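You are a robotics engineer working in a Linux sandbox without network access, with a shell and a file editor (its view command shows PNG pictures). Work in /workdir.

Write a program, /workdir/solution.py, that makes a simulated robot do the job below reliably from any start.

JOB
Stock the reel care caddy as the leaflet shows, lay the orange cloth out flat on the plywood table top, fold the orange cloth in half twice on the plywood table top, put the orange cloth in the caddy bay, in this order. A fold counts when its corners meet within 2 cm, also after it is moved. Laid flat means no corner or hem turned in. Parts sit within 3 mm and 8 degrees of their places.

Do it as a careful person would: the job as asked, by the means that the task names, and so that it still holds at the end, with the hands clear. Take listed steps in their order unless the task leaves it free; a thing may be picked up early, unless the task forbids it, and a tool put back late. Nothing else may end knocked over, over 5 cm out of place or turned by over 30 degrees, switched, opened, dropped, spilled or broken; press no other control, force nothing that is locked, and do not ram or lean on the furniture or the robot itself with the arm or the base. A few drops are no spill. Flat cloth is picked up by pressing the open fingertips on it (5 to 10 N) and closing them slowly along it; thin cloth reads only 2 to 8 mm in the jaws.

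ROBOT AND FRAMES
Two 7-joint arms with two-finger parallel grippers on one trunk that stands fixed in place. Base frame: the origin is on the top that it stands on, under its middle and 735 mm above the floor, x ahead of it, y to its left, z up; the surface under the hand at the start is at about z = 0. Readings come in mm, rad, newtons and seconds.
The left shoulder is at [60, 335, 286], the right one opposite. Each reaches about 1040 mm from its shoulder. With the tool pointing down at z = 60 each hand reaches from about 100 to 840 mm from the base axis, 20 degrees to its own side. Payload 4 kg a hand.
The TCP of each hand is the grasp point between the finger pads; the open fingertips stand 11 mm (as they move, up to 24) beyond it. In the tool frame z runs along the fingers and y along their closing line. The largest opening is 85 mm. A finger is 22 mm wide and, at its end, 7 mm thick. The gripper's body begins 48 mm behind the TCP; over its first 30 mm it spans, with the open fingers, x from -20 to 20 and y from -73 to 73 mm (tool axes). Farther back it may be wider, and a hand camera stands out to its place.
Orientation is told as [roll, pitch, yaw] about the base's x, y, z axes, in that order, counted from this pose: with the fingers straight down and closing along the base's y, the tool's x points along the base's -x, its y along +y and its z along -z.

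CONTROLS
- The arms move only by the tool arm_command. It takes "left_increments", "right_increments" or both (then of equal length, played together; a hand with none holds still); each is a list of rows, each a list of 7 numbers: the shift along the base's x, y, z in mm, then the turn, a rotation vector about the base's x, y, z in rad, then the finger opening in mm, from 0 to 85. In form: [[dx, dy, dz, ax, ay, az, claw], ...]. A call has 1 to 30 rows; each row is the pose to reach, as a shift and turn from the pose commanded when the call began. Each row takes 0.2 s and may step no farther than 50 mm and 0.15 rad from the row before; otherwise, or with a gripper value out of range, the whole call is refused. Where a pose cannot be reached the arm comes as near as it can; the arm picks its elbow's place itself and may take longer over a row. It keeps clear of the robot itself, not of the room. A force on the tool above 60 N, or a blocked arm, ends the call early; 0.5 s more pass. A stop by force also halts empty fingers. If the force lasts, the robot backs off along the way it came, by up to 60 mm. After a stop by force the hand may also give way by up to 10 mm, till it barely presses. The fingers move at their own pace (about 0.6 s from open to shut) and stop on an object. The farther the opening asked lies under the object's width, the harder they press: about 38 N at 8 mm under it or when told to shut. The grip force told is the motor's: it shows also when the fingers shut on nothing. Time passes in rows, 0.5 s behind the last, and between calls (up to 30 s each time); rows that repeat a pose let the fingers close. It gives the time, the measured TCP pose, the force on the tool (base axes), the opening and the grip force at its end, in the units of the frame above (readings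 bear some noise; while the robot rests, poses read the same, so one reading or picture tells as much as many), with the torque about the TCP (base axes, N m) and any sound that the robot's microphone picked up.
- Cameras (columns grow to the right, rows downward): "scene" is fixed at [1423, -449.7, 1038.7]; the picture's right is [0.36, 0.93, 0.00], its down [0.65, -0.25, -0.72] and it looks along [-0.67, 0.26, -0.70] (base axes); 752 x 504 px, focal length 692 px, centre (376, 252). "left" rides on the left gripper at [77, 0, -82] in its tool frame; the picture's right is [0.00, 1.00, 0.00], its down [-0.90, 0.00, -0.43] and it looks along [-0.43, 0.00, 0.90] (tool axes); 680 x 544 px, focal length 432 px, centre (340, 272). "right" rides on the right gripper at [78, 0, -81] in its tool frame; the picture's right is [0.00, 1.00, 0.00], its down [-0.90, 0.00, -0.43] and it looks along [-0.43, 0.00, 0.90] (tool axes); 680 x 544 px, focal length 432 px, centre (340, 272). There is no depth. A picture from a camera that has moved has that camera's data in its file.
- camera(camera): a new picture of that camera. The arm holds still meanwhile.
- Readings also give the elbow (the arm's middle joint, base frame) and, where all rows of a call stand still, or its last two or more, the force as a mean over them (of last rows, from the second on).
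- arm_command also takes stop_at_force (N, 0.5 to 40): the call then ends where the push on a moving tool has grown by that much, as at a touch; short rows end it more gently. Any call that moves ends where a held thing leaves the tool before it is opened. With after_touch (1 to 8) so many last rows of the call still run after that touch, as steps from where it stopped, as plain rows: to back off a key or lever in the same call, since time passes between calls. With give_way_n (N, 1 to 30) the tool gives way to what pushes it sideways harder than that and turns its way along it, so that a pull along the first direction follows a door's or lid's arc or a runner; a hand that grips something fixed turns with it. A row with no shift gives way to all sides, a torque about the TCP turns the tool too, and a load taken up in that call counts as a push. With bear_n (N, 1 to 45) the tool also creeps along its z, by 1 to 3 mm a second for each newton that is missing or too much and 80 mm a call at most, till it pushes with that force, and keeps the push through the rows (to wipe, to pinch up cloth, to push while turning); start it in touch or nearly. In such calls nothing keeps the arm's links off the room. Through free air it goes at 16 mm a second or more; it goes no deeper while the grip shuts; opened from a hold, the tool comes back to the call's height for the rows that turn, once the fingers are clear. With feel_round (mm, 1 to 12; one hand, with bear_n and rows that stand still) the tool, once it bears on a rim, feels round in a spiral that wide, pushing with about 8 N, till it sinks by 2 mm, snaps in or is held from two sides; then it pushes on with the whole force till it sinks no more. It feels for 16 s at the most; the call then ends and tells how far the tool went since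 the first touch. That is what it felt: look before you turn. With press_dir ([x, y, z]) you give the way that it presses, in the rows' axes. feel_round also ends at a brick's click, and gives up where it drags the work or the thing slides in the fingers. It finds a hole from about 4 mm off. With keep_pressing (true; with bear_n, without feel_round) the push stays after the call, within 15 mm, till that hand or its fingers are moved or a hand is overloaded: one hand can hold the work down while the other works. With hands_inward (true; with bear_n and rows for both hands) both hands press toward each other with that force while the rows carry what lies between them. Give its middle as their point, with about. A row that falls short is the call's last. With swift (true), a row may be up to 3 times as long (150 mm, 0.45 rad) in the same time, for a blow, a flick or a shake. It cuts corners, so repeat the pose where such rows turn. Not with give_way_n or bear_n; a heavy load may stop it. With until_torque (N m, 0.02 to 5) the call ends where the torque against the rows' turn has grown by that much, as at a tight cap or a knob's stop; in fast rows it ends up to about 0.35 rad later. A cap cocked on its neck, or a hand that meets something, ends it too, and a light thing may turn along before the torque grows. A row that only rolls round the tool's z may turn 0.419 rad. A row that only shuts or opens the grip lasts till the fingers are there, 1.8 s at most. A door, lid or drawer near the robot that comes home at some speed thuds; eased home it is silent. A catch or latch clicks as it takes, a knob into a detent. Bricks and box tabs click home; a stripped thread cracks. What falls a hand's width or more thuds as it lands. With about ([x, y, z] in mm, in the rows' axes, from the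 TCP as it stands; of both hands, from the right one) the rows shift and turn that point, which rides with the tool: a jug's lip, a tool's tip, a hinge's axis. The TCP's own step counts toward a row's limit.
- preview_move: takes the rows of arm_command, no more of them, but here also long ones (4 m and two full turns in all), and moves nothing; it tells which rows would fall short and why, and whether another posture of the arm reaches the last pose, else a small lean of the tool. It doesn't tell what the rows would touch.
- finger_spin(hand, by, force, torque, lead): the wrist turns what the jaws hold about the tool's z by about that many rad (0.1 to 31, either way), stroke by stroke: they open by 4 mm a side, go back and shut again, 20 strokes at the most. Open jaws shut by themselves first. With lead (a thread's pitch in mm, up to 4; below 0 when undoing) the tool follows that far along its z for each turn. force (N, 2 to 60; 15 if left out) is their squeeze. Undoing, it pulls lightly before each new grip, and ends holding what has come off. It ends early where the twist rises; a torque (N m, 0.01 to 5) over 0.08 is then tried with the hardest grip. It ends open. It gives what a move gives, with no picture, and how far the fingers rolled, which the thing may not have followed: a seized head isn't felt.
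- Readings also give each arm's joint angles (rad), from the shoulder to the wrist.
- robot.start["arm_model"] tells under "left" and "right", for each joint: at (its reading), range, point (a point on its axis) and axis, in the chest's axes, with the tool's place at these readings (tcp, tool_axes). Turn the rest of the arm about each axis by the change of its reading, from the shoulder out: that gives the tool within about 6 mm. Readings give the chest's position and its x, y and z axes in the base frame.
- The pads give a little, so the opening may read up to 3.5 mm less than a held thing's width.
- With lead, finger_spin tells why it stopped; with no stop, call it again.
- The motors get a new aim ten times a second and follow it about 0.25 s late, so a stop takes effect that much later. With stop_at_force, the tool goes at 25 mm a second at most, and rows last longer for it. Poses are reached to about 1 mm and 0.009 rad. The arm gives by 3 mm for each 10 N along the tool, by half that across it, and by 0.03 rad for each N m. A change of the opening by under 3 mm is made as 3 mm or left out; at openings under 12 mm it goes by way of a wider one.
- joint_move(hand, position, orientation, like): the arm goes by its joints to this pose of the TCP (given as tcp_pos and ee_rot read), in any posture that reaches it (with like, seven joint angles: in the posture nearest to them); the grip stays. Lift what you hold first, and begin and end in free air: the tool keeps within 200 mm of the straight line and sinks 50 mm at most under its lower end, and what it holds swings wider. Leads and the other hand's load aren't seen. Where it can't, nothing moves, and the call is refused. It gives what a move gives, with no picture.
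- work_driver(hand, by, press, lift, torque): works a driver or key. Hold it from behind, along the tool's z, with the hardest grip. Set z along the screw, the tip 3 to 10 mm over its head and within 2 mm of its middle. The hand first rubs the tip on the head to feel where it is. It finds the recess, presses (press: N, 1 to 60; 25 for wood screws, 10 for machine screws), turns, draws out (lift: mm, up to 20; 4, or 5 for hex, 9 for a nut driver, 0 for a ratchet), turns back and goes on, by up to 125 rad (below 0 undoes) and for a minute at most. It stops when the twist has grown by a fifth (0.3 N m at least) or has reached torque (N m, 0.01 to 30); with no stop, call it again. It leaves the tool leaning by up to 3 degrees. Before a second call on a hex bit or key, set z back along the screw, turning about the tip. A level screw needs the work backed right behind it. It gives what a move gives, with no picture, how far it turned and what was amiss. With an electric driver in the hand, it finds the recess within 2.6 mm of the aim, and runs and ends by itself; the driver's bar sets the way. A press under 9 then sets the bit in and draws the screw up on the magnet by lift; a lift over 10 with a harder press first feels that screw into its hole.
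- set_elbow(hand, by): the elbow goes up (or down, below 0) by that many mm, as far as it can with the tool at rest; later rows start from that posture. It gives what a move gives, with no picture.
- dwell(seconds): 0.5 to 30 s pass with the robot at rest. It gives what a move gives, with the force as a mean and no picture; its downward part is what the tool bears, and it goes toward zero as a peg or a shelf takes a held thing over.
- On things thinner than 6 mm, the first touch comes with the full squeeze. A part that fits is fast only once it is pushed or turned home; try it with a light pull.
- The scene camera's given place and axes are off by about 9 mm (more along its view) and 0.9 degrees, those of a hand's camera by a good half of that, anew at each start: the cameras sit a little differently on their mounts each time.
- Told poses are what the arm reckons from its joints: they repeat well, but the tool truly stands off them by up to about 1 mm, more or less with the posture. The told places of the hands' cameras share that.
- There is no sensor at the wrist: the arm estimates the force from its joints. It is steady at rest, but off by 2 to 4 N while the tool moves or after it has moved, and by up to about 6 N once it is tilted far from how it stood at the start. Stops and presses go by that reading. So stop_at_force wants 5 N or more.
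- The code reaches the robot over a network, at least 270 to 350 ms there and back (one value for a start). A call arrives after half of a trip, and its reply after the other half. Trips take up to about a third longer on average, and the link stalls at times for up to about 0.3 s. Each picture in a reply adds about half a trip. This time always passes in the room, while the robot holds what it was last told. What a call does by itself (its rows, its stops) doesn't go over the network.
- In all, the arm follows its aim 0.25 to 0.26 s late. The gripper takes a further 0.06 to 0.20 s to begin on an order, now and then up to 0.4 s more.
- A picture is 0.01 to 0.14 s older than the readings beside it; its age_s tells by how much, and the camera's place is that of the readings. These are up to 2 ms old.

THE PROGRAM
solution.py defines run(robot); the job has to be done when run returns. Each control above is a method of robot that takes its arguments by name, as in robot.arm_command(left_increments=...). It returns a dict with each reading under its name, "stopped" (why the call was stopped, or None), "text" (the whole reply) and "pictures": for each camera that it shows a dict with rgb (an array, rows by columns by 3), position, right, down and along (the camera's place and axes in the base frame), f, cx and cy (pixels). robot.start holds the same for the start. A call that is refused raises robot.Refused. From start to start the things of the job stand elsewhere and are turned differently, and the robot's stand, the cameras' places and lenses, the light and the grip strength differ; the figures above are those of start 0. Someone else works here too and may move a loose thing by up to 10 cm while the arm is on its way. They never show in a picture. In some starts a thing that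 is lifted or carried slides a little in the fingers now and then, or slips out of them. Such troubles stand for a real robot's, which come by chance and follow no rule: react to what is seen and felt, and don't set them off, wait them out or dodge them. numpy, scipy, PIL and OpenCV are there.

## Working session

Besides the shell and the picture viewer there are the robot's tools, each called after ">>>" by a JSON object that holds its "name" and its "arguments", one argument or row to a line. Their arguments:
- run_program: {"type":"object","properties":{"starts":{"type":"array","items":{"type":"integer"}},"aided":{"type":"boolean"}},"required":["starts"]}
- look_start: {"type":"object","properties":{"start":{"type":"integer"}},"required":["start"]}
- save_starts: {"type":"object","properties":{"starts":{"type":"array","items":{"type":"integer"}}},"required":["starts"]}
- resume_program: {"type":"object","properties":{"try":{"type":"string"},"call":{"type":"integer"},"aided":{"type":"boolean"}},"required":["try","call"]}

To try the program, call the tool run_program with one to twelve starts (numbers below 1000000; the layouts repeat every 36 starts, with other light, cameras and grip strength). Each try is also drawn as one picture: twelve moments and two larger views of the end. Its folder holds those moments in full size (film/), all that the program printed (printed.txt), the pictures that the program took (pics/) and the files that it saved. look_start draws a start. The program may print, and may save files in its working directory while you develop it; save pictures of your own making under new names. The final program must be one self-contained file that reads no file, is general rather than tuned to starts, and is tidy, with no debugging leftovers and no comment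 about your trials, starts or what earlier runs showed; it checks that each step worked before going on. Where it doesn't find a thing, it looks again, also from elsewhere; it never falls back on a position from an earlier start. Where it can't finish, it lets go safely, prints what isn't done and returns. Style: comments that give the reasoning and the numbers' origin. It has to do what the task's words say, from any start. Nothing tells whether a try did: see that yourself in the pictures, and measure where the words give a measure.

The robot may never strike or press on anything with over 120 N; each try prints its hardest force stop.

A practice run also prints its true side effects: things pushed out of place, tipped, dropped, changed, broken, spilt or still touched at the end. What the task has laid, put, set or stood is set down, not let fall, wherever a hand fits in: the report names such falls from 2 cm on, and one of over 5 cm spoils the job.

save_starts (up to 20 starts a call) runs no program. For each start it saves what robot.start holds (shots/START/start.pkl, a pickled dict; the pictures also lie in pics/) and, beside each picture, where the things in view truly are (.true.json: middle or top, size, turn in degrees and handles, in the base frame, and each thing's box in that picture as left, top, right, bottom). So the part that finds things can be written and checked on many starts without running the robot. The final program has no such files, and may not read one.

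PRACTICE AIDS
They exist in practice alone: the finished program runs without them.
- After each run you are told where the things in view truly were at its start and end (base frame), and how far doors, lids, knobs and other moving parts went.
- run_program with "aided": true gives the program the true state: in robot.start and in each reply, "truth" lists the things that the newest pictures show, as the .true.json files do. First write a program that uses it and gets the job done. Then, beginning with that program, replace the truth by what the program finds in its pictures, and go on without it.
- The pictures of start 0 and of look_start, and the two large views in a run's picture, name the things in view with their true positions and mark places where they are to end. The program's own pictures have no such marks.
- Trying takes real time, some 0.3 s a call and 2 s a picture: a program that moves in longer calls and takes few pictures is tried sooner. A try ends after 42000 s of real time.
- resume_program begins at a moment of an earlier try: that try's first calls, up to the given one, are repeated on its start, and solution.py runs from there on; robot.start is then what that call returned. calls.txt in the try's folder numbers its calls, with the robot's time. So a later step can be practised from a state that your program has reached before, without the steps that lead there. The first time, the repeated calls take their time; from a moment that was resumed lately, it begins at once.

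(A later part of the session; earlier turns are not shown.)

```bash
cd /workdir; cat src/50_bench.py src/25_arms.py
```

```text
# --------------------------------------------------------------------------- the bench

# The hand as balls in the tool frame (x, y, z, radius): knuckles, body, camera, wrist.
HAND_BALLS = np.array([[0, 0, -8, 16], [0, 38, -50, 28], [0, -38, -50, 28], [-12, 0, -100, 45],
                       [75, 0, -97, 32], [55, 22, -152, 35], [55, -22, -152, 35],
                       [0, 0, -160, 48], [0, 0, -230, 52], [0, 0, -310, 66]], float)
UPPER_ARM, FOREARM = 421.0, 314.0
LEAFLET_WIDTH, LEAFLET_HEIGHT, LEAFLET_SLOPE = 420.0, 265.0, np.radians(60)
TALLEST = 95.0          # top of the tallest container in the caddy
WALLS = np.array([at(-CADDY_HALF, 0), at(CADDY_HALF, RACK_Z)])
RACK = np.array([[HOLE_U[0] - 20, HOLE_V - 20, 0], [HOLE_U[-1] + 8, HOLE_V + 20, TALLEST]])
CELL = 5.0
BEND = 1.93             # of the wrist; its joint allows 2.04
TWIST = 2.65            # of the camera from the far side; the last joint allows 3.05


def forearm_of(hand, wrist):
    """From the wrist to the elbow, with the elbow up."""
    span, along = min(dist(wrist, SHOULDER[hand]), LONGEST), unit(wrist - SHOULDER[hand])
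    back = (span ** 2 + FOREARM ** 2 - UPPER_ARM ** 2) / (2 * span)
    return unit(UP - along * along[2]) * np.sqrt(max(FOREARM ** 2 - back ** 2, 0)) - along * back


def wrist_bend(hand, pose):
    return np.arccos(np.clip(-unit(forearm_of(hand, wrist_of(pose))) @ axes_of(pose)[:, 2], -1, 1))


def twist(hand, pose):
    return abs(wrap(pose[3] - heading(outward(hand, pose))))


def can_take(hand, pose):
    """Whether the pose is in reach, with the last two joints well off their stops."""
    wrist = wrist_of(pose)
    return bool(SHORTEST <= dist(wrist, SHOULDER[hand]) <= LONGEST + 1
                and np.hypot(*(wrist - SHOULDER[hand])[:2]) > 160
                and np.hypot(*wrist[:2]) > 150                         # off the trunk
                and wrist_bend(hand, pose) < BEND and twist(hand, pose) < TWIST)


def overlook(hand, spot, height, short=0.13):
    """A pose whose camera sees the spot from that height, as nearly from above as it can."""
    way = outward(hand, at(spot, 0))
    for back in sorted(range(-200, 600, 20), key=lambda b: abs(b - height / 10)):
        # Aiming short by that angle puts the spot in the half of the picture free of fingers.
        pose = pose_at((0, 0, 0), heading(way), way * (CAMERA_PITCH + np.arctan2(back, height) - short))
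        pose[:3] = at(spot, height) - back * way - axes_of(pose) @ CAMERA
        wrist = wrist_of(pose)
        # Not over the first joint, nor with the wrist straight: the elbow would swing aside.
        if (SHORTEST + 15 < dist(wrist, SHOULDER[hand]) <= LONGEST and (wrist - SHOULDER[hand]) @ way > 160
                and wrist_bend(hand, pose) > 0.4):
            return pose
    return None


def arm_balls(hand, pose):
    """Centres and radii of balls that enclose the hand and the forearm, out to the elbow."""
    centres = pose[:3] + HAND_BALLS[:, :3] @ axes_of(pose).T
    forearm = centres[-1] + np.outer([0.25, 0.5, 0.75, 1], forearm_of(hand, centres[-1]))
    return np.vstack([centres, forearm]), np.append(HAND_BALLS[:, 3], [55.0] * 4)


def swung_arm(hand, pose):
    """Centres of balls along the arm, with the elbow as far to either side as it may stray in
    one move: by 25 degrees, or by up to 85 where the wrist is nearly straight."""
    shoulder, wrist = SHOULDER[hand], wrist_of(pose)
    swing = unit(wrist - shoulder) * np.clip(1.8 - 2.5 * wrist_bend(hand, pose), 0.45, 1.5)
    upper, shares = wrist + forearm_of(hand, wrist) - shoulder, np.array([[0.0], [0.2], [0.4], [0.6]])
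    elbows = [shoulder + cv2.Rodrigues(side * swing)[0] @ upper for side in (-1, 1)]
    return np.vstack([elbow + shares * (end - elbow) for elbow in elbows for end in (shoulder, wrist)])


def gap_between(poses):
    """The least distance between the two arms at these poses."""
    def whole_arm(hand):
        centres, radii = arm_balls(hand, poses[hand])
        upper = centres[-1] + np.outer([0.2, 0.4, 0.6, 0.8, 1], SHOULDER[hand] - centres[-1])
        return np.vstack([centres, upper]), np.append(radii, [65.0] * 5)

    (a, ra), (b, rb) = map(whole_arm, HANDS)
    return (np.linalg.norm(a[:, None] - b, axis=2) - ra[:, None] - rb).min()


def outside_box(points, low, high):
    return np.linalg.norm(np.maximum(np.maximum(low - points, points - high), 0), axis=-1)


class Bench:
    """What the pictures have shown of the table: caddy, leaflet and the free top."""

    def __init__(self):
        self.caddy = {}       # by hand: each arm's reckoning is about 1 mm off the other's
        self.white = {}       # by hand: the labels' colour in that camera
        self.cells = grid((500, -100), (750, 850), CELL, 0)
        self.top = np.zeros(self.cells.shape[:2], bool)
        self.room = None      # distance of each cell from the border of the free top
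        self.leaflet = None   # its two ends in u and its foot in v
        self.edge = None      # a point on the table's edge in front of the bay, and the way in

    def frame(self):
        return np.mean(list(self.caddy.values()), 0)

    def behind_the_rack(self, hand):
        """Whether that arm has to reach past the leaflet."""
        return from_base(self.frame(), SHOULDER[hand])[1] > 0

    def add_view(self, hand, view):
        """Plywood and cloth are warmer than the labels; the floor and the leaflet are not."""
        pixels = view.project(self.cells)
        tones = cv2.GaussianBlur(view.sample(view.tones(self.white[hand]), pixels), (0, 0), 1)
        warm = (tones[..., 0] + tones[..., 1] > 0.13) & (tones[..., 2] > -1.3) & view.sees(pixels)
        warm = cv2.morphologyEx(warm.astype(np.uint8), cv2.MORPH_OPEN, np.ones((5, 5), np.uint8))
        labels = cv2.connectedComponents(warm, connectivity=4)[1]
        self.top |= (labels == np.bincount(labels[warm > 0], minlength=1).argmax()) & (warm > 0)
        self.map_room()
        self.find_edge(hand, view)

    def map_room(self):
        local = from_base(self.frame(), self.cells)[..., :2]
        caddy = (np.abs(local) < CADDY_HALF).all(-1)
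        free = binary_fill_holes(self.top | caddy) & ~caddy
        self.room = CELL * (distance_transform_edt(free) - distance_transform_edt(~free))
        # The leaflet is what covers the top behind the rack; its ends are sought from outside.
        def first_covered(u, v):
            line = np.column_stack(np.broadcast_arrays(u, v, 0))
            return line[(self.room_at(to_base(self.frame(), line)) < 0).argmax()]

        foot = min(first_covered(u, np.arange(150, 400, CELL))[1] for u in (-80, -40, 0, 40))
        # Its brown drawings can pass for the top, so this is done at several depths.
        first, last = (side * max(abs(first_covered(side * np.arange(400, 0, -CELL), foot + depth)[0])
                                  for depth in (60, 100, 140)) for side in (-1, 1))
        # Where the top beside it wasn't seen, its width tells the end. It may stand a little askew.
        first, last = (max(first, min(last, LEAFLET_WIDTH / 2) - LEAFLET_WIDTH - 15),
                       min(last, max(first, -LEAFLET_WIDTH / 2) + LEAFLET_WIDTH + 55))
        self.leaflet = first, last, foot - 15
        self.room = np.minimum(self.room, outside_box(local, (first, foot), (last, foot + 200)) - CELL / 2)

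    def find_edge(self, hand, view):
        """Fit a line to the table's edge in front of the bay, if the view shows enough of it."""
        rays = to_base(self.frame(), grid((200, -400), (400, 200), 1, 0).transpose(1, 0, 2)[::10])
        pixels = view.project(rays)
        seen, warm = view.sees(pixels), view.sample(view.tones(self.white[hand]), pixels)[..., :2].sum(-1)
        table = warm[seen & (self.room_at(rays) > 20)]
        if len(table) < 1000:
            return
        # The edge is the steepest rise from the floor to the plywood, where no cloth lies on it.
        plywood = np.percentile(table, 20)
        rise = gaussian_filter1d(np.minimum(warm, plywood), 2, axis=1, order=1)
        rise *= ~maximum_filter1d(~seen | (warm > plywood + 0.4), 25, axis=1)
        marks = rays[np.arange(len(rays)), rise.argmax(1)][rise.max(1) > 0.02]
        lines = [np.abs(np.cross(marks - a, unit(b - a))[:, 2]) < 1.5
                 for a, b in itertools.combinations(marks[::2], 2)]
        if lines and max(map(np.sum, lines)) > 14:
            middle, along, _ = fit_line(marks[max(lines, key=np.sum)])
            if along @ toward(self.frame()[2]) > 0.8:
                self.edge = middle, np.cross(UP, along)

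    def overhang(self, points):
        return (self.edge[0] - points) @ self.edge[1]

    def shift_caddy(self, hand, pose):
        change = pose - self.caddy[hand]
        self.caddy = {hand: old + change for hand, old in self.caddy.items()}

    def check_caddy(self, hand, view):
        """Correct the caddy's pose by a few mm from a close view; False if it isn't there."""
        share, pose, _ = fit_rack(view, self.caddy[hand])
        if share > 0.1:
            self.shift_caddy(hand, pose)
        return share > 0.1

    def follow_caddy(self, hand, view, least=0.4):
        """Find the caddy anew in a view from above: it stands loose, and someone may move it."""
        for half, spread in ((180, 0.05), (300, 0.6)):
            share, pose, _ = refind_rack(view, self.caddy[hand], half, spread)
            if share > least:
                self.shift_caddy(hand, pose)
                self.map_room()
                return True
        return False

    def room_at(self, points):
        """How far these points lie inside the free top; below zero outside it."""
        index = (np.asarray(points)[..., 1::-1] - self.cells[0, 0, 1::-1]) / CELL
        room = map_coordinates(self.room, index.reshape(-1, 2).T, order=1, mode="nearest")
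        return room.reshape(index.shape[:-1])

    def cloth_room(self, points):
        """The same for the cloth, which also keeps off the robot's feet."""
        feet = [np.linalg.norm((points - foot)[..., :2], axis=-1) for foot in SHOULDER.values()]
        return np.minimum.reduce([self.room_at(points), points[..., 0] - 120, *np.subtract(feet, 130)])

    def sliding_room(self, points):
        """The same for cloth that may jut over the front edge."""
        return self.cloth_room(points + np.maximum(self.overhang(points) + 90, 0)[..., None] * self.edge[1])

    def over_tall_things(self, points):
        """Whether cloth that hangs at these points would brush the rack or the leaflet."""
        local = from_base(self.frame(), points) * [1, 1, 0]
        first, last, foot = self.leaflet
        return min(outside_box(local, *box).min()
                   for box in (RACK, ([first, foot, 0], [last, foot + 250, 0]))) < 5

    def clearance(self, hand, pose, tallest_in_bay=0.0):
        """How far the arm keeps off the caddy, what stands in it and the leaflet."""
        (centres, radii), swung = arm_balls(hand, pose), swung_arm(hand, pose)
        local = from_base(self.frame(), np.vstack([centres, swung]))
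        radii = np.append(radii, [46.0] * len(swung))
        u, v, z = local.T
        first, last, foot = self.leaflet or (-400, 400, CADDY_HALF[1])
        face = (foot - v) * np.sin(LEAFLET_SLOPE) + z * np.cos(LEAFLET_SLOPE)
        aside = np.maximum(first - u, u - last)
        front = np.maximum(face, z - LEAFLET_HEIGHT)
        leaflet = np.where((aside > 0) & (front > 0), np.hypot(aside, front),
                           np.maximum(aside, front))
        walls = outside_box(local, WALLS[0], at(WALLS[1], max(RACK_Z, tallest_in_bay)))
        return (np.minimum.reduce([leaflet, walls, outside_box(local, *RACK)]) - radii).min()


def route(bench, hand, start, goal, lowest):
    """Up, across and down to the goal, crossing no lower than lowest and clear of the bench."""
    for z in np.arange(lowest, 451, 30):
        ends = [reaching(hand, changed(pose, z=max(pose[2], z))) for pose in (start, goal)]
        ends[0][3] = ends[1][3] + wrap(ends[0][3] - ends[1][3])
        if all(bench.clearance(hand, pose, TALLEST) > 15 for pose in np.linspace(*ends, 12)[1:-1]):
            break
    return [changed(ends[0], opening=start[6]), ends[1], goal]


def travel(rig, bench, hand, goal, lowest=130.0):
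    return rig.go(hand, *route(bench, hand, rig.pose(hand), goal, lowest))


def travel_both(rig, bench, goals, afresh=False):
    """Bring both empty hands to their goals: at once, in turn, or with one parked meanwhile."""
    def ways(plan):
        now = {hand: rig.pose(hand) for hand in HANDS}
        for stage in plan:
            yield {hand: unwound(hand, [now[hand], *(route(bench, hand, now[hand], stage[hand], 130)
                                                     if hand in stage else [now[hand]] * 3)])
                   for hand in HANDS}
            now.update(stage)

    def gap(plan):
        return min(gap_between({hand: way[k] + t * (way[k + 1] - way[k]) for hand, way in stage.items()})
                   for stage in ways(plan) for k in range(3) for t in (0.2, 0.4, 0.6, 0.8))

    if afresh or any(map(rig.astray, HANDS)):
        unwind_both(rig)
    for hand in HANDS:   # all plans count on raised elbows
        rig.raise_elbow(hand)
    in_turn = [[{hand: goals[hand]} for hand in order] for order in (HANDS, HANDS[::-1])]
    plans = [[goals], *in_turn, *([{hand: parking(hand) for hand in plan[1]}, *plan] for plan in in_turn)]
    for stage in list(ways(next((plan for plan in plans if gap(plan) > 5), max(plans[1:], key=gap)))):
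        moving = {hand: way[1:] for hand, way in stage.items() if np.ptp(way, axis=0).max() > 0.01}
        if moving:
            rig.move(moving)
    # If they fall short, a joint has met its stop, or one arm the other.
    return (all(dist(rig.pose(hand)[:3], goals[hand][:3]) < 10 for hand in HANDS)
            or not afresh and travel_both(rig, bench, goals, True))


def unwind_both(rig):
    rig.move({hand: [reaching(hand, changed(rig.pose(hand), z=450))] for hand in HANDS})
    for hand in HANDS * 2:
        if dist(rig.pose(hand)[:3], parking(hand)[:3]) > 20 or rig.astray(hand, 0.6):
            rig.unwind(hand)


def park(rig, bench, hand):
    if dist(rig.pose(hand)[:3], parking(hand)[:3]) > 20:
        travel(rig, bench, hand, parking(hand))


def above(hand, p, turned=0.0):
    """Fingers down over the point, the camera turned by so much from the far side."""
    return reaching(hand, pose_at(p, heading(outward(hand, p)) + turned))


def find_caddy(rig, bench, hand):
    """Look over the table, spot by spot, till the rack shows; gives the caddy's rough pose."""
    for spot in ((400, -80), (400, 200), (400, -380), (700, 150), (700, -300)):
        pose = overlook(hand, spot, 560)
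        if pose is None:
            continue
        travel(rig, bench, hand, pose) if bench.caddy else rig.go(hand, pose)
        view = rig.look(hand)
        share, caddy, edges = fit_rack(
            view, find_rack(view, spot, 450, np.radians(np.arange(0, 360, 3)))[1], True)
        if share > 0.45:
            return caddy, (view, edges)
    raise Trouble("the caddy wasn't found")


def calibrate(rig, bench, hand):
    """Find the caddy, and from views of its rack the camera's true mount.

    Turning the hand tells the mount's shift from the caddy's, moving it tells their turns apart.
    """
    caddy, overview = find_caddy(rig, bench, hand)
    sightings = [overview]
    for u, z, turned in ((70, 260, -1.2), (0, 320, 0), (-70, 240, 1.2), (-60, 300, 0.6),
                         (60, 260, -0.6), (0, 250, 0)):
        rig.go(hand, above(hand, to_base(caddy, (u, 60, z)), turned))
        rig.wait(0.5)
        view = rig.look(hand)
        share, _, edges = refind_rack(view, caddy, 180, 0.05, True)
        if share > 0.45:
            sightings.append((view, edges))
        if len(sightings) >= 4:
            pose, mount, misfits = fit_mount(sightings, caddy)
            if max(misfits) < 0.5:   # pixels
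                rig.mount[hand], bench.caddy[hand] = mount, pose
                bench.white[hand] = label_white(overview[0].place(mount), pose)
                bench.add_view(hand, overview[0])
                return
            del sightings[int(np.argmax(misfits))]
    raise Trouble(f"the {hand} camera couldn't be calibrated on the caddy")


def nearer_hand(p):
    return min(HANDS, key=lambda hand: dist(p[:2], SHOULDER[hand][:2]))


def other(hand):
    return HANDS[hand == "left"]


def survey(rig):
    """Calibrate both cameras and map the table round the caddy."""
    bench = Bench()
    unwind_both(rig)
    for hand in HANDS:
        calibrate(rig, bench, hand)
        for u, v in itertools.product((-400, 400), (-170, 170)):
            spot = to_base(bench.caddy[hand], (u, v, 0))
            pose = overlook(hand, spot, 600)
            if spot[0] > 250 and nearer_hand(spot) == hand and pose is not None:
                travel(rig, bench, hand, pose)
                bench.add_view(hand, rig.look(hand))
        park(rig, bench, hand)
    return bench


# ---------------------------------------------------------------------------- the arms

# A pose is [x, y, z, facing, lean x, lean y, opening]: facing is the heading of the tool's
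# x (the camera's side), lean the way and the angle that the fingers point off plumb.
SHOULDER = {"left": np.array([60.0, 335.0, 286.0]), "right": np.array([60.0, -335.0, 286.0])}
WRIST_BACK = 310.0      # from the TCP back to the wrist's centre, by the arm model
LONGEST = 712.0         # shoulder to wrist; the straight arm has 735 and is singular there
SHORTEST = 255.0        # the elbow's limit allows 243
CAMERA, CAMERA_PITCH = np.array([77.5, 0.0, -81.5]), 0.445
WIDE = 85.0
DOWN_AXES = np.diag([-1.0, 1.0, -1.0])   # the tool's axes at roll = pitch = yaw = 0


def pose_at(p, facing, lean=(0, 0), opening=WIDE):
    return np.array([p[0], p[1], p[2], facing, lean[0], lean[1], opening], float)


def changed(pose, z=None, opening=None, by=(0, 0, 0)):
    pose = pose + [*by, 0, 0, 0, 0]
    pose[2] = pose[2] if z is None else z
    pose[6] = pose[6] if opening is None else opening
    return pose


def leaning(pose):
    return cv2.Rodrigues(np.array([pose[5], -pose[4], 0.0]))[0]


def axes_of(pose):
    c, s = np.cos(pose[3]), np.sin(pose[3])
    return leaning(pose) @ np.array([[c, s, 0.0], [s, -c, 0.0], [0.0, 0.0, -1.0]])


def pose_of(p, R, opening):
    """The pose that has the tool's axes R."""
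    pose = pose_at(p, 0, unit(R[:2, 2]) * np.arccos(np.clip(-R[2, 2], -1, 1)), opening)
    pose[3] = heading(leaning(pose).T @ R[:, 0])
    return pose


def wrist_of(pose):
    return pose[:3] - WRIST_BACK * axes_of(pose)[:, 2]


def tip_drop(pose):
    """How far the fingertips' lowest corner lies under the TCP; they advance as they close."""
    x, y, z = axes_of(pose)[2]
    return -z * (24 - 13 * (max(pose[6] - 10, 0) / 75) ** 2) + 11 * abs(x) + (pose[6] / 2 + 7) * abs(y)


def outward(hand, p):
    """Level direction from the hand's shoulder to the point."""
    return unit(at(p[:3] - SHOULDER[hand], 0))


def least_lean(hand, p, way):
    """The least lean toward way that keeps the wrist in reach (cosine rule); inf if none does."""
    d = p[:3] - SHOULDER[hand]
    need = (d @ d + WRIST_BACK ** 2 - LONGEST ** 2) / (2 * WRIST_BACK)
    most = np.hypot(d @ way, d[2])
    if need > most:
        return np.inf
    return max(0.0, np.arcsin(max(need / most, -1.0)) - np.arctan2(-d[2], d @ way))


def reaching(hand, pose):
    """The pose, leaning away from the shoulder by as much more as the arm needs to get there."""
    way = outward(hand, pose)
    for extra in np.arange(0, 1.3, 0.02):
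        tried = pose + [0, 0, 0, 0, *(extra * way[:2]), 0]
        if dist(wrist_of(tried), SHOULDER[hand]) <= LONGEST + 0.5:
            break
    return tried


def unwound(hand, poses):
    """The poses with their facings counted from the far side: the last joint has its stop where
    the camera faces the shoulder, so the hand must never turn past there."""
    poses = np.array(poses)
    out = np.array([heading(outward(hand, pose)) for pose in poses])
    poses[:, 3] = out + wrap(poses[:, 3] - out)
    return poses


def parking(hand):
    """High, off the other hand's ground, and so far out that the upper arm isn't upright: there
    the first and third joints line up and drift against each other."""
    point = SHOULDER[hand] + {"left": (440, 65, 164), "right": (350, -270, 164)}[hand]
    return pose_at(point, heading(outward(hand, point)))


class Rig:
    """Both arms and their cameras, moved by absolute poses."""

    def __init__(self, robot):
        self.robot, self.read, self.begun = robot, robot.start, time.monotonic()
        self.opening = dict.fromkeys(HANDS, WIDE)
        self.mount = {hand: np.zeros(6) for hand in HANDS}

    def width(self, hand):
        return self.read[hand + "_gripper_width"]

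    def force(self, hand):
        return np.array(self.read[hand + "_force"], float)

    def pose(self, hand):
        R = Rot.from_euler("xyz", self.read[hand + "_ee_rot"]).as_matrix() @ DOWN_AXES
        return pose_of(self.read[hand + "_tcp_pos"], R, self.opening[hand])

    def note(self, reply):
        self.read = {**self.read, **reply}
        return reply["stopped"]

    def move(self, ways, step=45.0, **options):
        """Pass through each hand's poses, in step with the other; gives why it stopped."""
        # One more row at the end lets the arm come to rest before it is read.
        knots = {hand: unwound(hand, [self.pose(hand), *way, way[-1]]) for hand, way in ways.items()}
        counts = 1
        for knot in knots.values():
            change = np.diff(knot, axis=0)
            angle = np.abs(change[:, 3]) + np.linalg.norm(change[:, 4:6], axis=1)
            shift = np.linalg.norm(change[:, :3], axis=1)
            counts = np.maximum(counts, np.ceil(np.maximum(shift / step, angle / 0.13)))
        rows = {hand: [changed(a + (b - a) * (k + 1) / n, opening=b[6])
                       for a, b, n in zip(knot, knot[1:], counts) for k in range(int(n))]
                for hand, knot in knots.items()}
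        for first in range(0, int(counts.sum()), 30):
            call, openings = {}, dict(self.opening)
            for hand, poses in rows.items():
                now, poses = self.pose(hand), poses[first:first + 30]
                call[hand + "_increments"] = [
                    [*(pose[:3] - now[:3]).tolist(),
                     *Rot.from_matrix(axes_of(pose) @ axes_of(now).T).as_rotvec().tolist(),
                     float(pose[6])] for pose in poses]
                self.opening[hand] = poses[-1][6]
            try:
                stopped = self.note(self.robot.arm_command(**call, **options))
            except self.robot.Refused as refusal:   # the call before has fallen short
                self.opening = openings
                return str(refusal)
            if stopped:
                return stopped
        return None

    def go(self, hand, *poses, **options):
        return self.move({hand: poses}, **options)

    def feel_down(self, hand, pose, force):
        """Go to the pose till something is touched; True if it was reached."""
        # The force is reckoned from the joints and jumps at times: a real touch stops it twice.
        return not (self.go(hand, pose, stop_at_force=force)
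                    and (self.force(hand)[2] > 5 or self.go(hand, pose, stop_at_force=force)))

    def astray(self, hand, most=1.5):
        """Whether the wrist has flipped over, or the upper arm has rolled by more than that."""
        angles = self.read[hand + "_joint angles"]
        return angles[5] < -0.2 or abs(angles[2]) > most

    def unwind(self, hand):
        """Park by the joints, with the elbow up and the wrist in the middle of its range."""
        pose = parking(hand)
        angles = Rot.from_matrix(axes_of(pose) @ DOWN_AXES).as_euler("xyz")
        # It is refused while the other arm is in the way.
        with contextlib.suppress(self.robot.Refused):
            self.note(self.robot.joint_move(hand=hand, position=pose[:3].tolist(),
                                            orientation=angles.tolist(),
                                            like=[-pose[3], 0.35, 0, 1.0, 0, 1.8, 0]))

    def raise_elbow(self, hand):
        """Swing the elbow back up if it has strayed by over 20 degrees to the side."""
        line = unit(wrist_of(self.pose(hand)) - SHOULDER[hand])
        across, upper = unit(np.cross(UP, line)), self.read[hand + "_elbow"] - SHOULDER[hand]
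        aside, up = upper @ across, upper @ np.cross(line, across)
        if abs(aside) > max(0.36 * up, 45):
            with contextlib.suppress(self.robot.Refused):
                self.note(self.robot.set_elbow(hand=hand, by=float(np.hypot(aside, up) - up)))

    def wait(self, seconds):
        self.note(self.robot.dwell(seconds=seconds))

    def look(self, hand):
        reply = self.robot.camera(camera=hand)
        self.note(reply)
        return View(reply["pictures"][hand], self.mount[hand])
```

```bash
cd /workdir; cat src/10_head.py src/70_outline.py
```

```text
"""Stock the reel care caddy, spread the orange cloth, fold it twice and lay it in the bay.

Lengths are in mm and angles in rad unless a name says degrees. Caddy coordinates are
(u, v, z): from the caddy's middle, u along the rack toward its smallest hole, v toward
the rack and the leaflet behind it, z up from the table.
"""
import contextlib
import functools
import itertools
import time
from collections import namedtuple

import cv2
import numpy as np
from scipy.ndimage import (binary_fill_holes, distance_transform_edt, gaussian_filter1d,
                           map_coordinates, maximum_filter1d)
from scipy.optimize import least_squares, minimize
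from scipy.spatial.transform import Rotation as Rot

UP = np.array([0.0, 0.0, 1.0])
HANDS = ("left", "right")


class Trouble(Exception):
    """A step can't be finished; the text says what is missing."""


def unit(v):
    v = np.asarray(v, float)
    return v / np.maximum(np.linalg.norm(v, axis=-1, keepdims=True), 1e-9)


def dist(a, b):
    return float(np.linalg.norm(np.asarray(a, float) - np.asarray(b, float)))


def at(p, z):
    """The point over p at the height z."""
    return np.array([p[0], p[1], z], float)


def heading(v):
    return float(np.arctan2(v[1], v[0]))


def toward(angle):
    return np.array([np.cos(angle), np.sin(angle), 0.0])


def wrap(angle, period=2 * np.pi):
    return (angle + period / 2) % period - period / 2


def turn(angle):
    c, s = np.cos(angle), np.sin(angle)
    return np.array([[c, -s, 0.0], [s, c, 0.0], [0.0, 0.0, 1.0]])


def to_base(pose, points):
    """Points of a frame that lies at pose (x, y, yaw) on the table, in the base frame."""
    return np.asarray(points, float) @ turn(pose[2]).T + at(pose, 0)


def from_base(pose, points):
    return (np.asarray(points, float) - at(pose, 0)) @ turn(pose[2])


def fit_line(points):
    """Middle, direction (from the first point to the last) and scatter of the points."""
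    middle = points.mean(0)
    _, spread, axes = np.linalg.svd(points - middle, full_matrices=False)
    return (middle, axes[0] * np.sign(axes[0] @ (points[-1] - points[0])),
            spread[1] / np.sqrt(len(points)))


def grid(centre, half, step, z):
    """Level grid of points: rows run along y, columns along x."""
    x, y = np.meshgrid(*(np.arange(-h, h + step / 2, step) for h in half))
    return np.stack([x + centre[0], y + centre[1], np.full(x.shape, float(z))], -1)


# -------------------------------------------------------------------- seeing the cloth

SIDE = 310.0            # the cloth's side, measured as it lies flat

# A point of the outline: the way into the cloth there, and how much it is like a true corner.
Corner = namedtuple("Corner", "point inward score")


def crossing(a, b):
    """Where two level lines, each (point, direction, ...), meet."""
    return a[0] + a[1] * np.cross(b[0] - a[0], b[1])[2] / (np.cross(a[1], b[1])[2] + 1e-9)


def border_of(quad, count):
    return np.concatenate([np.linspace(a, b, count, endpoint=False)
                           for a, b in zip(quad, np.roll(quad, -1, 0))])


class Outline:
    """The cloth as it lies, seen from above at one cell a millimetre."""

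    def __init__(self, cells, mask, whole):
        self.origin, self.whole, self.area = cells[0, 0], whole, float(mask.sum())
        self.centre = cells[mask].mean(0)
        self.depth = distance_transform_edt(mask) - distance_transform_edt(~mask)
        border = cv2.findContours(mask.astype(np.uint8), cv2.RETR_EXTERNAL,
                                  cv2.CHAIN_APPROX_NONE)[0][0][::-1, 0]
        border = gaussian_filter1d(cells[border[:, 1], border[:, 0]], 1.5, axis=0, mode="wrap")
        length = np.cumsum(np.linalg.norm(border - np.roll(border, 1, 0), axis=1))
        steps = np.arange(length[0], length[-1], 1.0)
        # Counterclockwise, a point each millimetre.
        self.border = np.column_stack([np.interp(steps, length, c) for c in border.T])

    def inside(self, points):
        """How far the points lie inside the outline."""
        index = (points - self.origin)[..., 1::-1]
        return map_coordinates(self.depth, index.reshape(-1, 2).T, order=1,
                               mode="nearest").reshape(index.shape[:-1])

    def corners(self):
        """The outline's tips. A true corner is sharp and square, between straight hems; or it
        ends a narrow point of bunched cloth, while a fold makes a wide one."""
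        border, found = self.border, []
        before, after = (unit(s * (np.roll(border, -s * 22, 0) - border)) for s in (-1, 1))
        bend = np.arctan2(np.cross(before, after)[:, 2], (before * after).sum(1))
        for i in np.flatnonzero((bend > 0.45) & (bend == maximum_filter1d(bend, 45, mode="wrap"))):
            a, b = (fit_line(border.take(i + s * np.arange(5, 38), 0, mode="wrap")) for s in (-1, 1))
            misfit = [np.arcsin(a[1] @ b[1]) / 0.3, max(a[2], b[2]) / 1.5,
                      dist(crossing(a, b), border[i]) / 8]
            arms = unit(border.take([i - 70, i + 70], 0, mode="wrap") - border[i])
            spread = np.arctan2(np.cross(arms[1], arms[0])[2], arms[0] @ arms[1]) % (2 * np.pi)
            found.append(Corner(border[i], unit(a[1] + b[1]),
                                1 / (1 + np.square(misfit).sum()) - 0.35 * (spread - np.pi / 2)))
        return found

    def quad(self):
        """The four-cornered figure that fits the outline, counterclockwise."""
        box = cv2.boxPoints(cv2.minAreaRect(self.border[:, :2].astype(np.float32)))
        quad = np.array([at(p, self.origin[2]) for p in box])
        for _ in range(2):
            lines = []
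            for a, b in zip(quad, np.roll(quad, -1, 0)):
                marks = np.linspace(a, b, 50)[4:-4]
                nearest = np.linalg.norm(marks[:, None] - self.border, axis=2).argmin(1)
                lines.append(fit_line(self.border[nearest]))
            quad = np.array([crossing(lines[k - 1], lines[k]) for k in range(4)])
        return quad

    def hems_lie_out(self):
        """Whether the outline is a square of the cloth's size, apart from its corners."""
        quad = self.quad()
        sides = np.linalg.norm(quad - np.roll(quad, -1, 0), axis=1)
        hems = border_of(quad, 10).reshape(4, 10, 3)[:, 2:-1]
        return (np.abs(sides - SIDE).max() < 15 and abs(dist(*quad[::2]) - dist(*quad[1::2])) < 45
                and self.inside(hems).min() > -10)

    def turned_in(self):
        """(point, inward, shortfall) of the corners that are turned in.

        A corner that merely curls up is still pointed. The smallest one that can be turned in has
        legs of 20 mm: it falls 14 mm short, and is 28 mm wide where it ends.
        """
        quad, faults = self.quad(), []
        for corner in quad:
            inward = unit(quad.mean(0) - corner)
            cells = to_base([*corner[:2], heading(inward)], grid((35, 0), (50, 30), 1, 0))
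            widths = (self.inside(cells) > 0).sum(0)
            first = (widths[:-4] > 0).argmax()
            if first - 15 > 12 or widths[first + 4] > 22:
                faults.append((corner, inward, first - 15))
        return faults

    def is_flat(self):
        return self.whole and self.hems_lie_out() and not self.turned_in()

    def excess(self, long, short):
        """By how much the outline is longer, wider and more askew than a rectangle of that size."""
        quad = self.quad()
        sides = np.linalg.norm(quad - np.roll(quad, -1, 0), axis=1)
        sides = np.roll(sides, int(sides[::2].sum() < sides[1::2].sum()))
        return np.append(sides - [long, short] * 2, (dist(quad[0], quad[2]) - dist(quad[1], quad[3])) / 2)


def box_corners(low, high):
    return np.array(list(itertools.product(*zip(low, high))), float)


def see_cloth(bench, hand, view, centre, least=0.08):
    """The largest patch on the table that is much redder than the plywood, or None."""
    cells = grid(centre, (400, 400), 1.0, min(floor_under(bench.frame(), at(centre, 0)), BAY_Z) + 2)
    pixels = view.project(cells)

    def behind(box):
        covered = np.zeros(view.grey.shape, np.float32)
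        hull = view.project(to_base(bench.caddy[hand], box_corners(box[0] - 2, box[1] + 2)))
        cv2.fillConvexPoly(covered, cv2.convexHull(hull.clip(-9999, 9999).astype(np.int32)), 1.0)
        return view.sample(covered, pixels) > 0.5

    room, seen, caddy = bench.room_at(cells), view.sees(pixels), behind(WALLS)
    table = seen & (room > 10) & ~caddy
    if table.sum() < 2.5 * least * SIDE ** 2:
        return None
    tones = view.sample(view.tones(bench.white[hand]), pixels)
    red, yellow, _ = np.moveaxis(tones - np.percentile(tones[table], 25, axis=0), -1, 0)
    # The cloth is 0.33 redder than the plywood; its border is half way up. The caddy's wood is
    # as red, but only 0.15 yellower where the cloth is 0.45.
    mask = ((red > 0.18) & seen & ~behind(RACK)
            & np.where(caddy, cv2.GaussianBlur(yellow, (0, 0), 1.5) > 0.32, room > -30))
    mask = cv2.morphologyEx(mask.astype(np.uint8), cv2.MORPH_OPEN, np.ones((3, 3), np.uint8))
    labels = cv2.connectedComponents(mask, connectivity=4)[1]
    mask = binary_fill_holes(labels == np.bincount(labels[(mask > 0) & ((room > 0) | caddy)],
                                                   minlength=2).argmax())
    if not least < mask.sum() / SIDE ** 2 < 1.5:
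        return None
    rim = cv2.dilate(mask.astype(np.uint8), np.ones((5, 5), np.uint8)) > 0
    whole = seen[rim].all() and not (rim[[0, -1]].any() or rim[:, [0, -1]].any())
    return Outline(cells, mask, whole)


def curl_of(first, second, corner, inward):
    """How far the corner's tip stands over the cloth behind it, from two views side by side.
    Each lies at the level where its edges and its weave match in both."""
    pixels = first.project(to_base([*corner[:2], heading(inward)], grid((25, 0), (55, 25), 1, 2)))
    red = cv2.GaussianBlur(first.sample(first.tones(np.zeros(3)), pixels)[..., 0], (0, 0), 1)
    cloth = red > (np.percentile(red[:, :25], 25) + np.median(red[:, -25:])) / 2
    column = (cloth.sum(0) > 2).argmax()
    row = cloth[:, column] @ np.arange(len(cloth)) // max(cloth[:, column].sum(), 1)
    levels, matches = np.arange(-8, 35, 0.5), []
    a = first.sample(first.slopes[0], pixels)
    for z in levels:
        b = second.sample(second.slopes[0], second.project(first.on_level(pixels, z)))
        ab, aa, bb = (cv2.GaussianBlur(product.sum(2), (0, 0), 3) for product in (a * b, a * a, b * b))
        match = ab / np.sqrt(aa * bb + 1e-12)
        matches.append((match[row, column], match[:, -25:].mean()))
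    return np.subtract(*levels[np.argmax(matches, 0)])
```

```bash
cd /workdir; cat src/75_plan.py
```

```text
# ------------------------------------------------------- planning to hang and lay the cloth

PINCH = 40.0            # opening of a pinch; it takes half of that up into the jaws
PINCH_INSET = 31.0      # from a corner along its hem: nearer, the outer finger curls the corner under

# One way to hang the cloth from two pinches and lay it down: the span between them, how far
# behind them it comes to lie, its length then, how far the fingers point toward it, and the
# pinches' path (behind and over their last place). Down a slope the hem trails from its first
# touch, about 35 mm behind its last place, and the drag pulls it straight.
Drape = namedtuple("Drape", "span behind length nod path")
SPREAD = Drape(200.0, 295.0, SIDE, 0.0, ((370, 323), (170, 146), (55, 45), (15, 18), (0, 14)))
FOLD = Drape(278.0, 143.0, SIDE / 2, 0.75, ((195, 175), (180, 150), (140, 115), (45, 38), (0, 12)))

# Where the held line comes to rest: its middle, its heading, and the way the cloth trails.
Lane = namedtuple("Lane", "middle heading trail")
Spot = namedtuple("Spot", "cost point closing")


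def fingertip(pose):
    """The spot that the shut fingers pinch: of leaning ones it is toward their lower edge."""
    x, _, z = axes_of(pose).T
    return pose[:3] + 24 * z - 8 * np.clip(x[2] / 0.15, -1, 1) * x


def tips_at(point, facing, lean, opening=0.0):
    pose = pose_at(point, facing, lean, opening)
    return changed(pose, by=point - fingertip(pose))


def touching(point, facing, lean, opening):
    """The pose whose fingertips just touch one layer of cloth there."""
    pose = tips_at(point, facing, lean, opening)
    return changed(pose, z=point[2] + 1 + tip_drop(pose))


def camera_height(pose):
    return pose[2] + axes_of(pose)[2] @ CAMERA


def toward_each_other(poses):
    """For each hand, the part along its jaws of the way toward the other hand."""
    middle = np.mean([pose[:3] for pose in poses.values()], 0)
    jaws = {hand: at(axes_of(pose)[:, 1], 0) for hand, pose in poses.items()}
    return {hand: jaws[hand] * (jaws[hand] @ unit(at(middle - pose[:3], 0)))
            for hand, pose in poses.items()}


def workable(bench, poses, margin=8):
    return (all(can_take(hand, pose) and bench.clearance(hand, pose) > margin
                for hand, pose in poses.items()) and (len(poses) < 2 or gap_between(poses) > 6))


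def cheapest(options, count=None):
    return sorted(options, key=lambda option: option[0])[:count]


def least_cost(options, most):
    return min([most, *(option[0] for option in options)])


def pinch_poses(bench, hand, spots):
    """(cost, pose) of pinches there. Both fingertips must touch, so they lean only sideways."""
    options = []
    for (cost, point, closing), side in itertools.product(spots, (-1, 1)):
        facing = closing + side * np.pi / 2
        tips = point + np.outer([-1, 0, 1], toward(closing)) * (PINCH / 2 + 14)
        floors = floor_under(bench.frame(), tips)
        if (twist(hand, pose_at(point, facing)) < TWIST and dist(point[:2], SHOULDER[hand][:2]) < 940
                and floors.max() == floors.min() < RACK_Z and bench.overhang(tips).max() < -3):
            for lean in np.radians(np.arange(-42, 43, 7)):
                pose = touching(at(point, floors[0]), facing, toward(facing) * lean, PINCH)
                # Bench.clearance takes the bay as filled to the brim.
                if workable(bench, {hand: changed(pose, by=UP * RACK_Z * (floors[0] > 0))}, 4):
                    options.append((cost + 3 * lean ** 2 + 0.03 * twist(hand, pose) ** 2, pose))
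    return cheapest(options)


def pinch_pairs(bench, ends, count):
    """The cheapest (cost, poses by hand) for a hand at one of the spots of each end."""
    pairs = []
    for order in (ends, ends[::-1]):
        left, right = (pinch_poses(bench, *job)[:16] for job in zip(HANDS, order))
        pairs += [(a[0] + b[0], dict(zip(HANDS, (a[1], b[1])))) for a in left for b in right]

    def apart(poses):   # also when they have shut, and each has come nearer by that
        return min(gap_between(poses), 6 + gap_between(
            {hand: changed(poses[hand], by=way * PINCH / 2)
             for hand, way in toward_each_other(poses).items()})) > 12

    return list(itertools.islice((pair for pair in cheapest(pairs) if apart(pair[1])), count))


def corner_spots(outline, corner, partner, offset):
    """Pinches that far from the tip along its hem, with both fingertips on the cloth."""
    hem = max((turn(side * np.pi / 4) @ corner.inward for side in (-1, 1)),
              key=lambda hem: hem @ (partner - corner.point))
    wanted = corner.point + hem * offset
    points, spots = grid(wanted, (45, 45), 3, 0).reshape(-1, 3), []
    for turned in np.radians(np.arange(-90, 90, 22.5)):
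        closing = heading(hem) + turned
        pads = np.array([toward(closing) * s * (PINCH / 2 + 5) + toward(closing + np.pi / 2) * t
                         for s in (-1, 0, 1) for t in (-10, 10)])
        good = points[(outline.inside(points[:, None] + pads) > 2).all(1)]
        if len(good):
            away = np.linalg.norm(good - wanted, axis=1)
            # A ridge along the hem would leave the hem creased under; one across it doesn't.
            # That matters the more, the nearer the cloth is to flat.
            spots.append(Spot(away.min() / 30 + (1 + 8 * (outline.area / SIDE ** 2) ** 2) * abs(turned),
                              good[away.argmin()], closing))
    return spots


def hem_pinches(bench, quad):
    """Pinch pairs at the ends of the quad's first hem; 13 mm inside it, the whole width of the
    fingertips is on the cloth."""
    along = unit(at(quad[1] - quad[0], 0))
    return pinch_pairs(bench, [
        [Spot(0, at(corner, 0) + way * PINCH_INSET + np.cross(UP, along) * 13, heading(along))]
        for corner, way in ((quad[0], along), (quad[1], -along))], 1)


def middle_pinches(bench, quad):
    """Pinch pairs that raise a ridge along the line half way from the quad's first hem."""
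    ends = at(quad[0] + quad[3], 0) / 2, at(quad[1] + quad[2], 0) / 2
    along = unit(ends[1] - ends[0])
    # A pinch that is turned a little can lean toward its shoulder, and so reaches farther.
    return pinch_pairs(bench, [
        [Spot(20 * turned ** 2, end + way * (SIDE - FOLD.span) / 2, heading(along) + np.pi / 2 + turned)
         for turned in np.radians([0, -6, 6, -12, 12])] for end, way in zip(ends, (along, -along))], 2)


def each_hem(quad):
    return [np.roll(quad, k, 0) for k in range(4)]


def laid_quad(lane, drape):
    """The corners as the cloth lies then, counterclockwise."""
    hem = lane.middle + lane.trail * (drape.behind - drape.length)
    return rectangle(hem, lane.trail, drape.length, SIDE)


def rectangle(hem, axis, length, width):
    """The corners, counterclockwise, beginning with the two of the hem whose middle is given."""
    return to_base([*hem[:2], heading(axis)],
                   [[s * length, t * width / 2, 0] for s, t in ((0, 1), (0, -1), (1, -1), (1, 1))])


def to_the_left(lane):
    """1 if the cloth trails to the left of the held line, else -1."""
    return np.cross(toward(lane.heading), lane.trail)[2]


class Hold:
    """The hands on the cloth as one frame. Its places are (middle of the pinches, heading of
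    their line, nod of the fingers to the left of it). The hands lean as little as they can."""

    def __init__(self, poses):
        self.hands = list(poses)
        tips = np.array([fingertip(pose) for pose in poses.values()])
        self.middle, self.span = at(tips.mean(0), 0), dist(tips[0, :2], tips[-1, :2])
        self.heading = heading(tips[-1] - tips[0]) if self.span else poses[self.hands[0]][3]
        self.grips = {hand: (axes_of(pose), pose[3]) for hand, pose in poses.items()}
        self.first_heading = self.heading

    def hand_at(self, hand, point, angle, nod, lean):
        """The pose with that nod, leaning by that much more away from its shoulder."""
        return tips_at(point, self.grips[hand][1] + angle - self.first_heading,
                       toward(angle + np.pi / 2) * nod + outward(hand, point) * lean)

    def reaching(self, hand, *place):
        """That pose with the least lean that keeps the wrist in reach."""
        lean = 0.0
        while True:
            pose = self.hand_at(hand, *place, lean)
            beyond = dist(wrist_of(pose), SHOULDER[hand]) - LONGEST + 4
            if beyond <= 0 or lean > 1.3:
                return pose
            lean += beyond / WRIST_BACK + 0.03   # it takes at least the first part

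    def poses(self, middle, angle, nod):
        # Hands that are in each other's way nod apart. If one leaned along the line toward the
        # other, it would turn its corner of the cloth under.
        for apart in np.arange(0, 0.9, 0.08):
            poses = {}
            for hand, side in zip(self.hands, (-1, 1)):
                point = middle + toward(angle) * side * self.span / 2
                own = np.sign(np.cross(toward(angle), outward(hand, point))[2])
                poses[hand] = self.reaching(hand, point, angle, nod + own * apart)
            if len(poses) < 2 or gap_between(poses) > 12:
                break
        return poses

    def turning(self, lane):
        """The matrix that turns the cloth from where it was pinched into that lane."""
        return turn(lane.heading - self.first_heading)

    def lead(self, lane):
        """How far the fingers swing ahead on their way down the lane."""
        return 0.0

    def awkwardness(self, lane, drape):
        """What speaks against the hands' poses at the lane's end."""
        return 0.0

    def laying(self, lane, drape):
        """The places down the lane."""
        last, lead = self.heading + wrap(lane.heading - self.heading), self.lead(lane)
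        return [(lane.middle + lane.trail * back + UP * up, last,
                 (drape.nod - lead * (1 - back / drape.path[0][0])) * to_the_left(lane))
                for back, up in drape.path]

    def way_to(self, bench, lane, drape):
        """The places from the pinches up, over and down the lane; or None."""
        down = self.laying(lane, drape)
        top, last, nod = down[0]
        over = [(self.middle + (top - self.middle) * t, self.heading + (last - self.heading) * t, nod * t)
                for t in np.linspace(0, 1, 7)]

        def brushes(places):
            return bench.over_tall_things(np.array([p + toward(angle) * SIDE * t for p, angle, _ in places
                                                    for t in np.linspace(-0.45, 0.45, 7)]))

        z = drape.path[0][1] + 15 + TALLEST * brushes(over[1:])
        way = ([(at(self.middle, up), self.heading, 0) for up in (40, z / 2)]
               + [(at(p, z), *angles) for p, *angles in over] + down)
        checks = [down[-1], *down[:3], *way[1:8:2], way[0], way[2], (at(lane.middle, 130), *down[0][1:])]
        return way if not brushes(down[:3]) and self.can_follow(bench, checks) else None

    def can_follow(self, bench, places):
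        return all(workable(bench, poses, 4) and min(map(camera_height, poses.values())) > 35
                   for poses in (self.poses(*place) for place in places))


class HemHold(Hold):
    """A hold near the ends of a hem. Each pinch is a short ridge across the hem. If its outer end
    comes down first, the corner beside it is dragged under; so that end is to land raised."""

    RAISED = 0.25

    def __init__(self, poses, centre):
        super().__init__(poses)
        # 1 if the cloth lies well to the left of the line, -1 if to the right.
        self.side = np.clip(np.cross(toward(self.heading), centre - self.middle)[2] / 80, -1, 1)

    def turns_over(self, lane):
        """1 if the cloth gets its other face up in that lane, -1 if not, between if unsure."""
        return -self.side * to_the_left(lane)

    def ridges(self, lane):
        """By hand, in its tool's axes: the way along its ridge that leads down the lane."""
        ahead = -lane.trail @ self.turning(lane)
        return {hand: R.T @ toward(facing) * np.sign(toward(facing) @ ahead)
                for hand, (R, facing) in self.grips.items()}

    def lead(self, lane):
        # Beyond 0.8 rad a camera on the hand's lower side would meet the table.
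        pinched = max(np.arcsin(ridge[2]) for ridge in self.ridges(lane).values())
        return np.clip(pinched + self.RAISED, 0, 0.8) * (self.turns_over(lane) < 0.5)

    def awkwardness(self, lane, drape):
        poses = self.poses(*self.laying(lane, drape)[-1])
        ups = {hand: axes_of(pose)[2] for hand, pose in poses.items()}
        low = [max(self.RAISED - ups[hand] @ ridge, 0) for hand, ridge in self.ridges(lane).items()]
        # Jaws that slant can't smooth the ridge out: only one fingertip touches.
        slant = sum(8 * y ** 2 + 30 * max(np.arccos(-z) - 0.85, 0) ** 2 for _, y, z in ups.values())
        return 16 * np.square(low).sum() * (self.turns_over(lane) < 0.5) + slant


class RidgeHold(Hold):
    """A hold on a ridge along the line: the hands only nod about it, so that it stays straight."""

    def hand_at(self, hand, point, angle, nod, lean):
        nod += lean * np.sign(np.cross(toward(angle), outward(hand, point))[2])
        R = cv2.Rodrigues(toward(angle) * nod)[0] @ turn(angle - self.first_heading) @ self.grips[hand][0]
        pose = pose_of(point, R, 0.0)
        pose = tips_at(point, pose[3], pose[4:6])
        return changed(pose, z=max(pose[2], tip_drop(pose) + 3))


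class Lanes:
    """The places where cloth can be laid in one way, best first. then(lane, purpose) is the cost
    of taking it up from there for the next step."""

    def __init__(self, bench, drape, then):
        self.bench, self.drape = bench, drape
        self.then = functools.cache(lambda k, purpose: then(self.all[k][1], purpose))
        middles = bench.cells[::4, ::4].reshape(-1, 3)
        middles, self.all = middles[bench.cloth_room(middles) > 25], []
        # From the left hand's pinch to the right hand's is the base's -y, give or take 105 degrees.
        for angle, side in itertools.product(np.radians(np.arange(-195, 16, 15)), (-1, 1)):
            trail = np.cross(UP, toward(angle)) * side
            cost = self.costs(middles, angle, trail)
            self.all += [(cost[k], Lane(middles[k], angle, trail))
                         for k in np.argsort(cost)[:16] if cost[k] < 15]
        self.all = cheapest(self.all)

    def costs(self, middles, angle, trail):
        """What speaks against the lanes with these middles: little room, or a long or short reach."""
        bench, drape = self.bench, self.drape
        quad = laid_quad(Lane(np.zeros(3), angle, trail), drape)
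        room, landing = (bench.cloth_room(middles[:, None] + border_of(quad, 5) + trail * back).min(1)
                         for back in (0, 35))
        cost = np.maximum(60 - np.minimum(room, landing + 15), 0) / 15
        cost += 100 * (room < 32) + 100 * (landing < 12)
        for hand, end in zip(HANDS, (-0.5, 0.5)):
            tips = middles + toward(angle) * end * drape.span
            # With the fingers plumb an arm reaches 720 mm; in the air it may lean for more.
            for back, easy in ((0, 700), (drape.path[0][0], 840)):
                wrists = tips + trail * (back - WRIST_BACK * np.sin(drape.nod))
                reach = np.hypot(*(wrists - SHOULDER[hand]).T[:2])
                cost += (np.maximum(np.maximum(reach - easy, 430 - reach), 0) / 150) ** 2
            cost += (np.hypot(*(middles + quad.mean(0) - SHOULDER[hand]).T[:2]) / 800) ** 4
            # The knuckles of a hand that nods are low, 85 mm behind the cloth.
            knuckles = from_base(bench.frame(), tips - trail * 85)
            cost += drape.nod * (np.maximum(40 - outside_box(knuckles, *WALLS), 0) / 10
                                 + 100 * (knuckles[:, 1] > -40) * (np.abs(knuckles[:, 0]) < 400))
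        return cost

    def best(self, hold, purpose, extra=lambda lane: 0, most=50.0):
        """(cost, lane, way) of the best one that these hands can follow; extra is a further cost."""
        best = most, None, None
        for cost, k in cheapest((cost + 0.25 * abs(wrap(lane.heading - hold.heading)) + extra(lane), k)
                                for k, (cost, lane) in enumerate(self.all)):
            if cost > best[0] - 0.3:
                break
            lane = self.all[k][1]
            cost += hold.awkwardness(lane, self.drape)
            way = cost < best[0] - 0.3 and hold.way_to(self.bench, lane, self.drape)
            if way and cost + self.then(k, purpose) < best[0]:
                best = cost + self.then(k, purpose), lane, way
        return best


def fold_plan(bench, lanes, quad, risks, trailed, most):
    """(poses, lane, way, end) to lift the flat cloth by its middle line and lay it doubled, or None.

    end is the way along the lane's line to the hem that the second fold is to lay on top. risks
    tells for each hem what speaks against that, if its first or its second corner lies uppermost
    then; it may be as great as most. The half that goes under is best not the one that trailed
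    in the last spread, since that hem is apt to tuck in.
    """
    best, options = (40.0, None), []
    for hem, pair in zip(each_hem(quad), risks):
        pinches = middle_pinches(bench, np.roll(hem, 1, 0)) if min(pair) <= most else []
        options += [(cost + min(pair), pair, hem, poses) for cost, poses in pinches]
    for cost, pair, hem, poses in cheapest(options):
        hold = RidgeHold(poses)
        end = -np.sign(axis_of(hem) @ toward(hold.heading))

        def tucking(lane):
            upper = lane.trail @ hold.turning(lane)   # toward the half that comes on top first
            risk = pair[int(upper @ (hem[1] - hem[0]) < 0)]
            return risk - min(pair) + 1.5 * (1 - upper @ trailed) if risk <= most else np.inf

        extra, lane, way = lanes.best(hold, end, tucking, best[0] - cost)
        if lane:
            best = cost + extra, (poses, lane, way, end * toward(lane.heading))
    return best[1]


def fold_places(bench, lanes, quad, risks, trailed, most):
    """(cost, quad) of nearby places from which the flat cloth can be folded, with some reach to spare."""
    shifts, leans = grid((0, 0), (240, 240), 6, 0).reshape(-1, 3), np.radians(np.arange(-42, 43, 7))
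    middles, places = at(quad.mean(0), 0) + shifts, []
    for turned in np.radians(np.arange(-30, 31, 7.5)):
        shape = (quad - quad.mean(0)) @ turn(turned).T
        room = bench.cloth_room(middles[:, None] + border_of(shape, 8)).min(1)
        for along in (axis_of(each_hem(shape)[k]) for k in range(4) if np.min(risks[k % 2::2]) <= most):
            wrists = (WRIST_BACK + 24) * (np.outer(np.cos(leans), UP) + np.outer(np.sin(leans), along))
            cost = (np.linalg.norm(shifts, axis=1) / 150 + 4 * abs(turned)
                    + np.maximum(25 - room, 0) / 10 + 100 * (room < 10))
            for hand, end in zip(HANDS, (-0.5, 0.5)):
                spare = LONGEST - np.linalg.norm(
                    middles[:, None] + along * end * FOLD.span + wrists - SHOULDER[hand], axis=2)
                cost += (2 * leans ** 2 + np.maximum(20 - spare, 0) / 8 + 100 * (spare < 4)).min(1)
            places += [(cost.min(), middles[cost.argmin()] + shape)] * bool(cost.min() < 6)
    return list(itertools.islice((place for place in cheapest(places, 6)
                                  if fold_plan(bench, lanes, place[1], risks, trailed, most)), 2))
```

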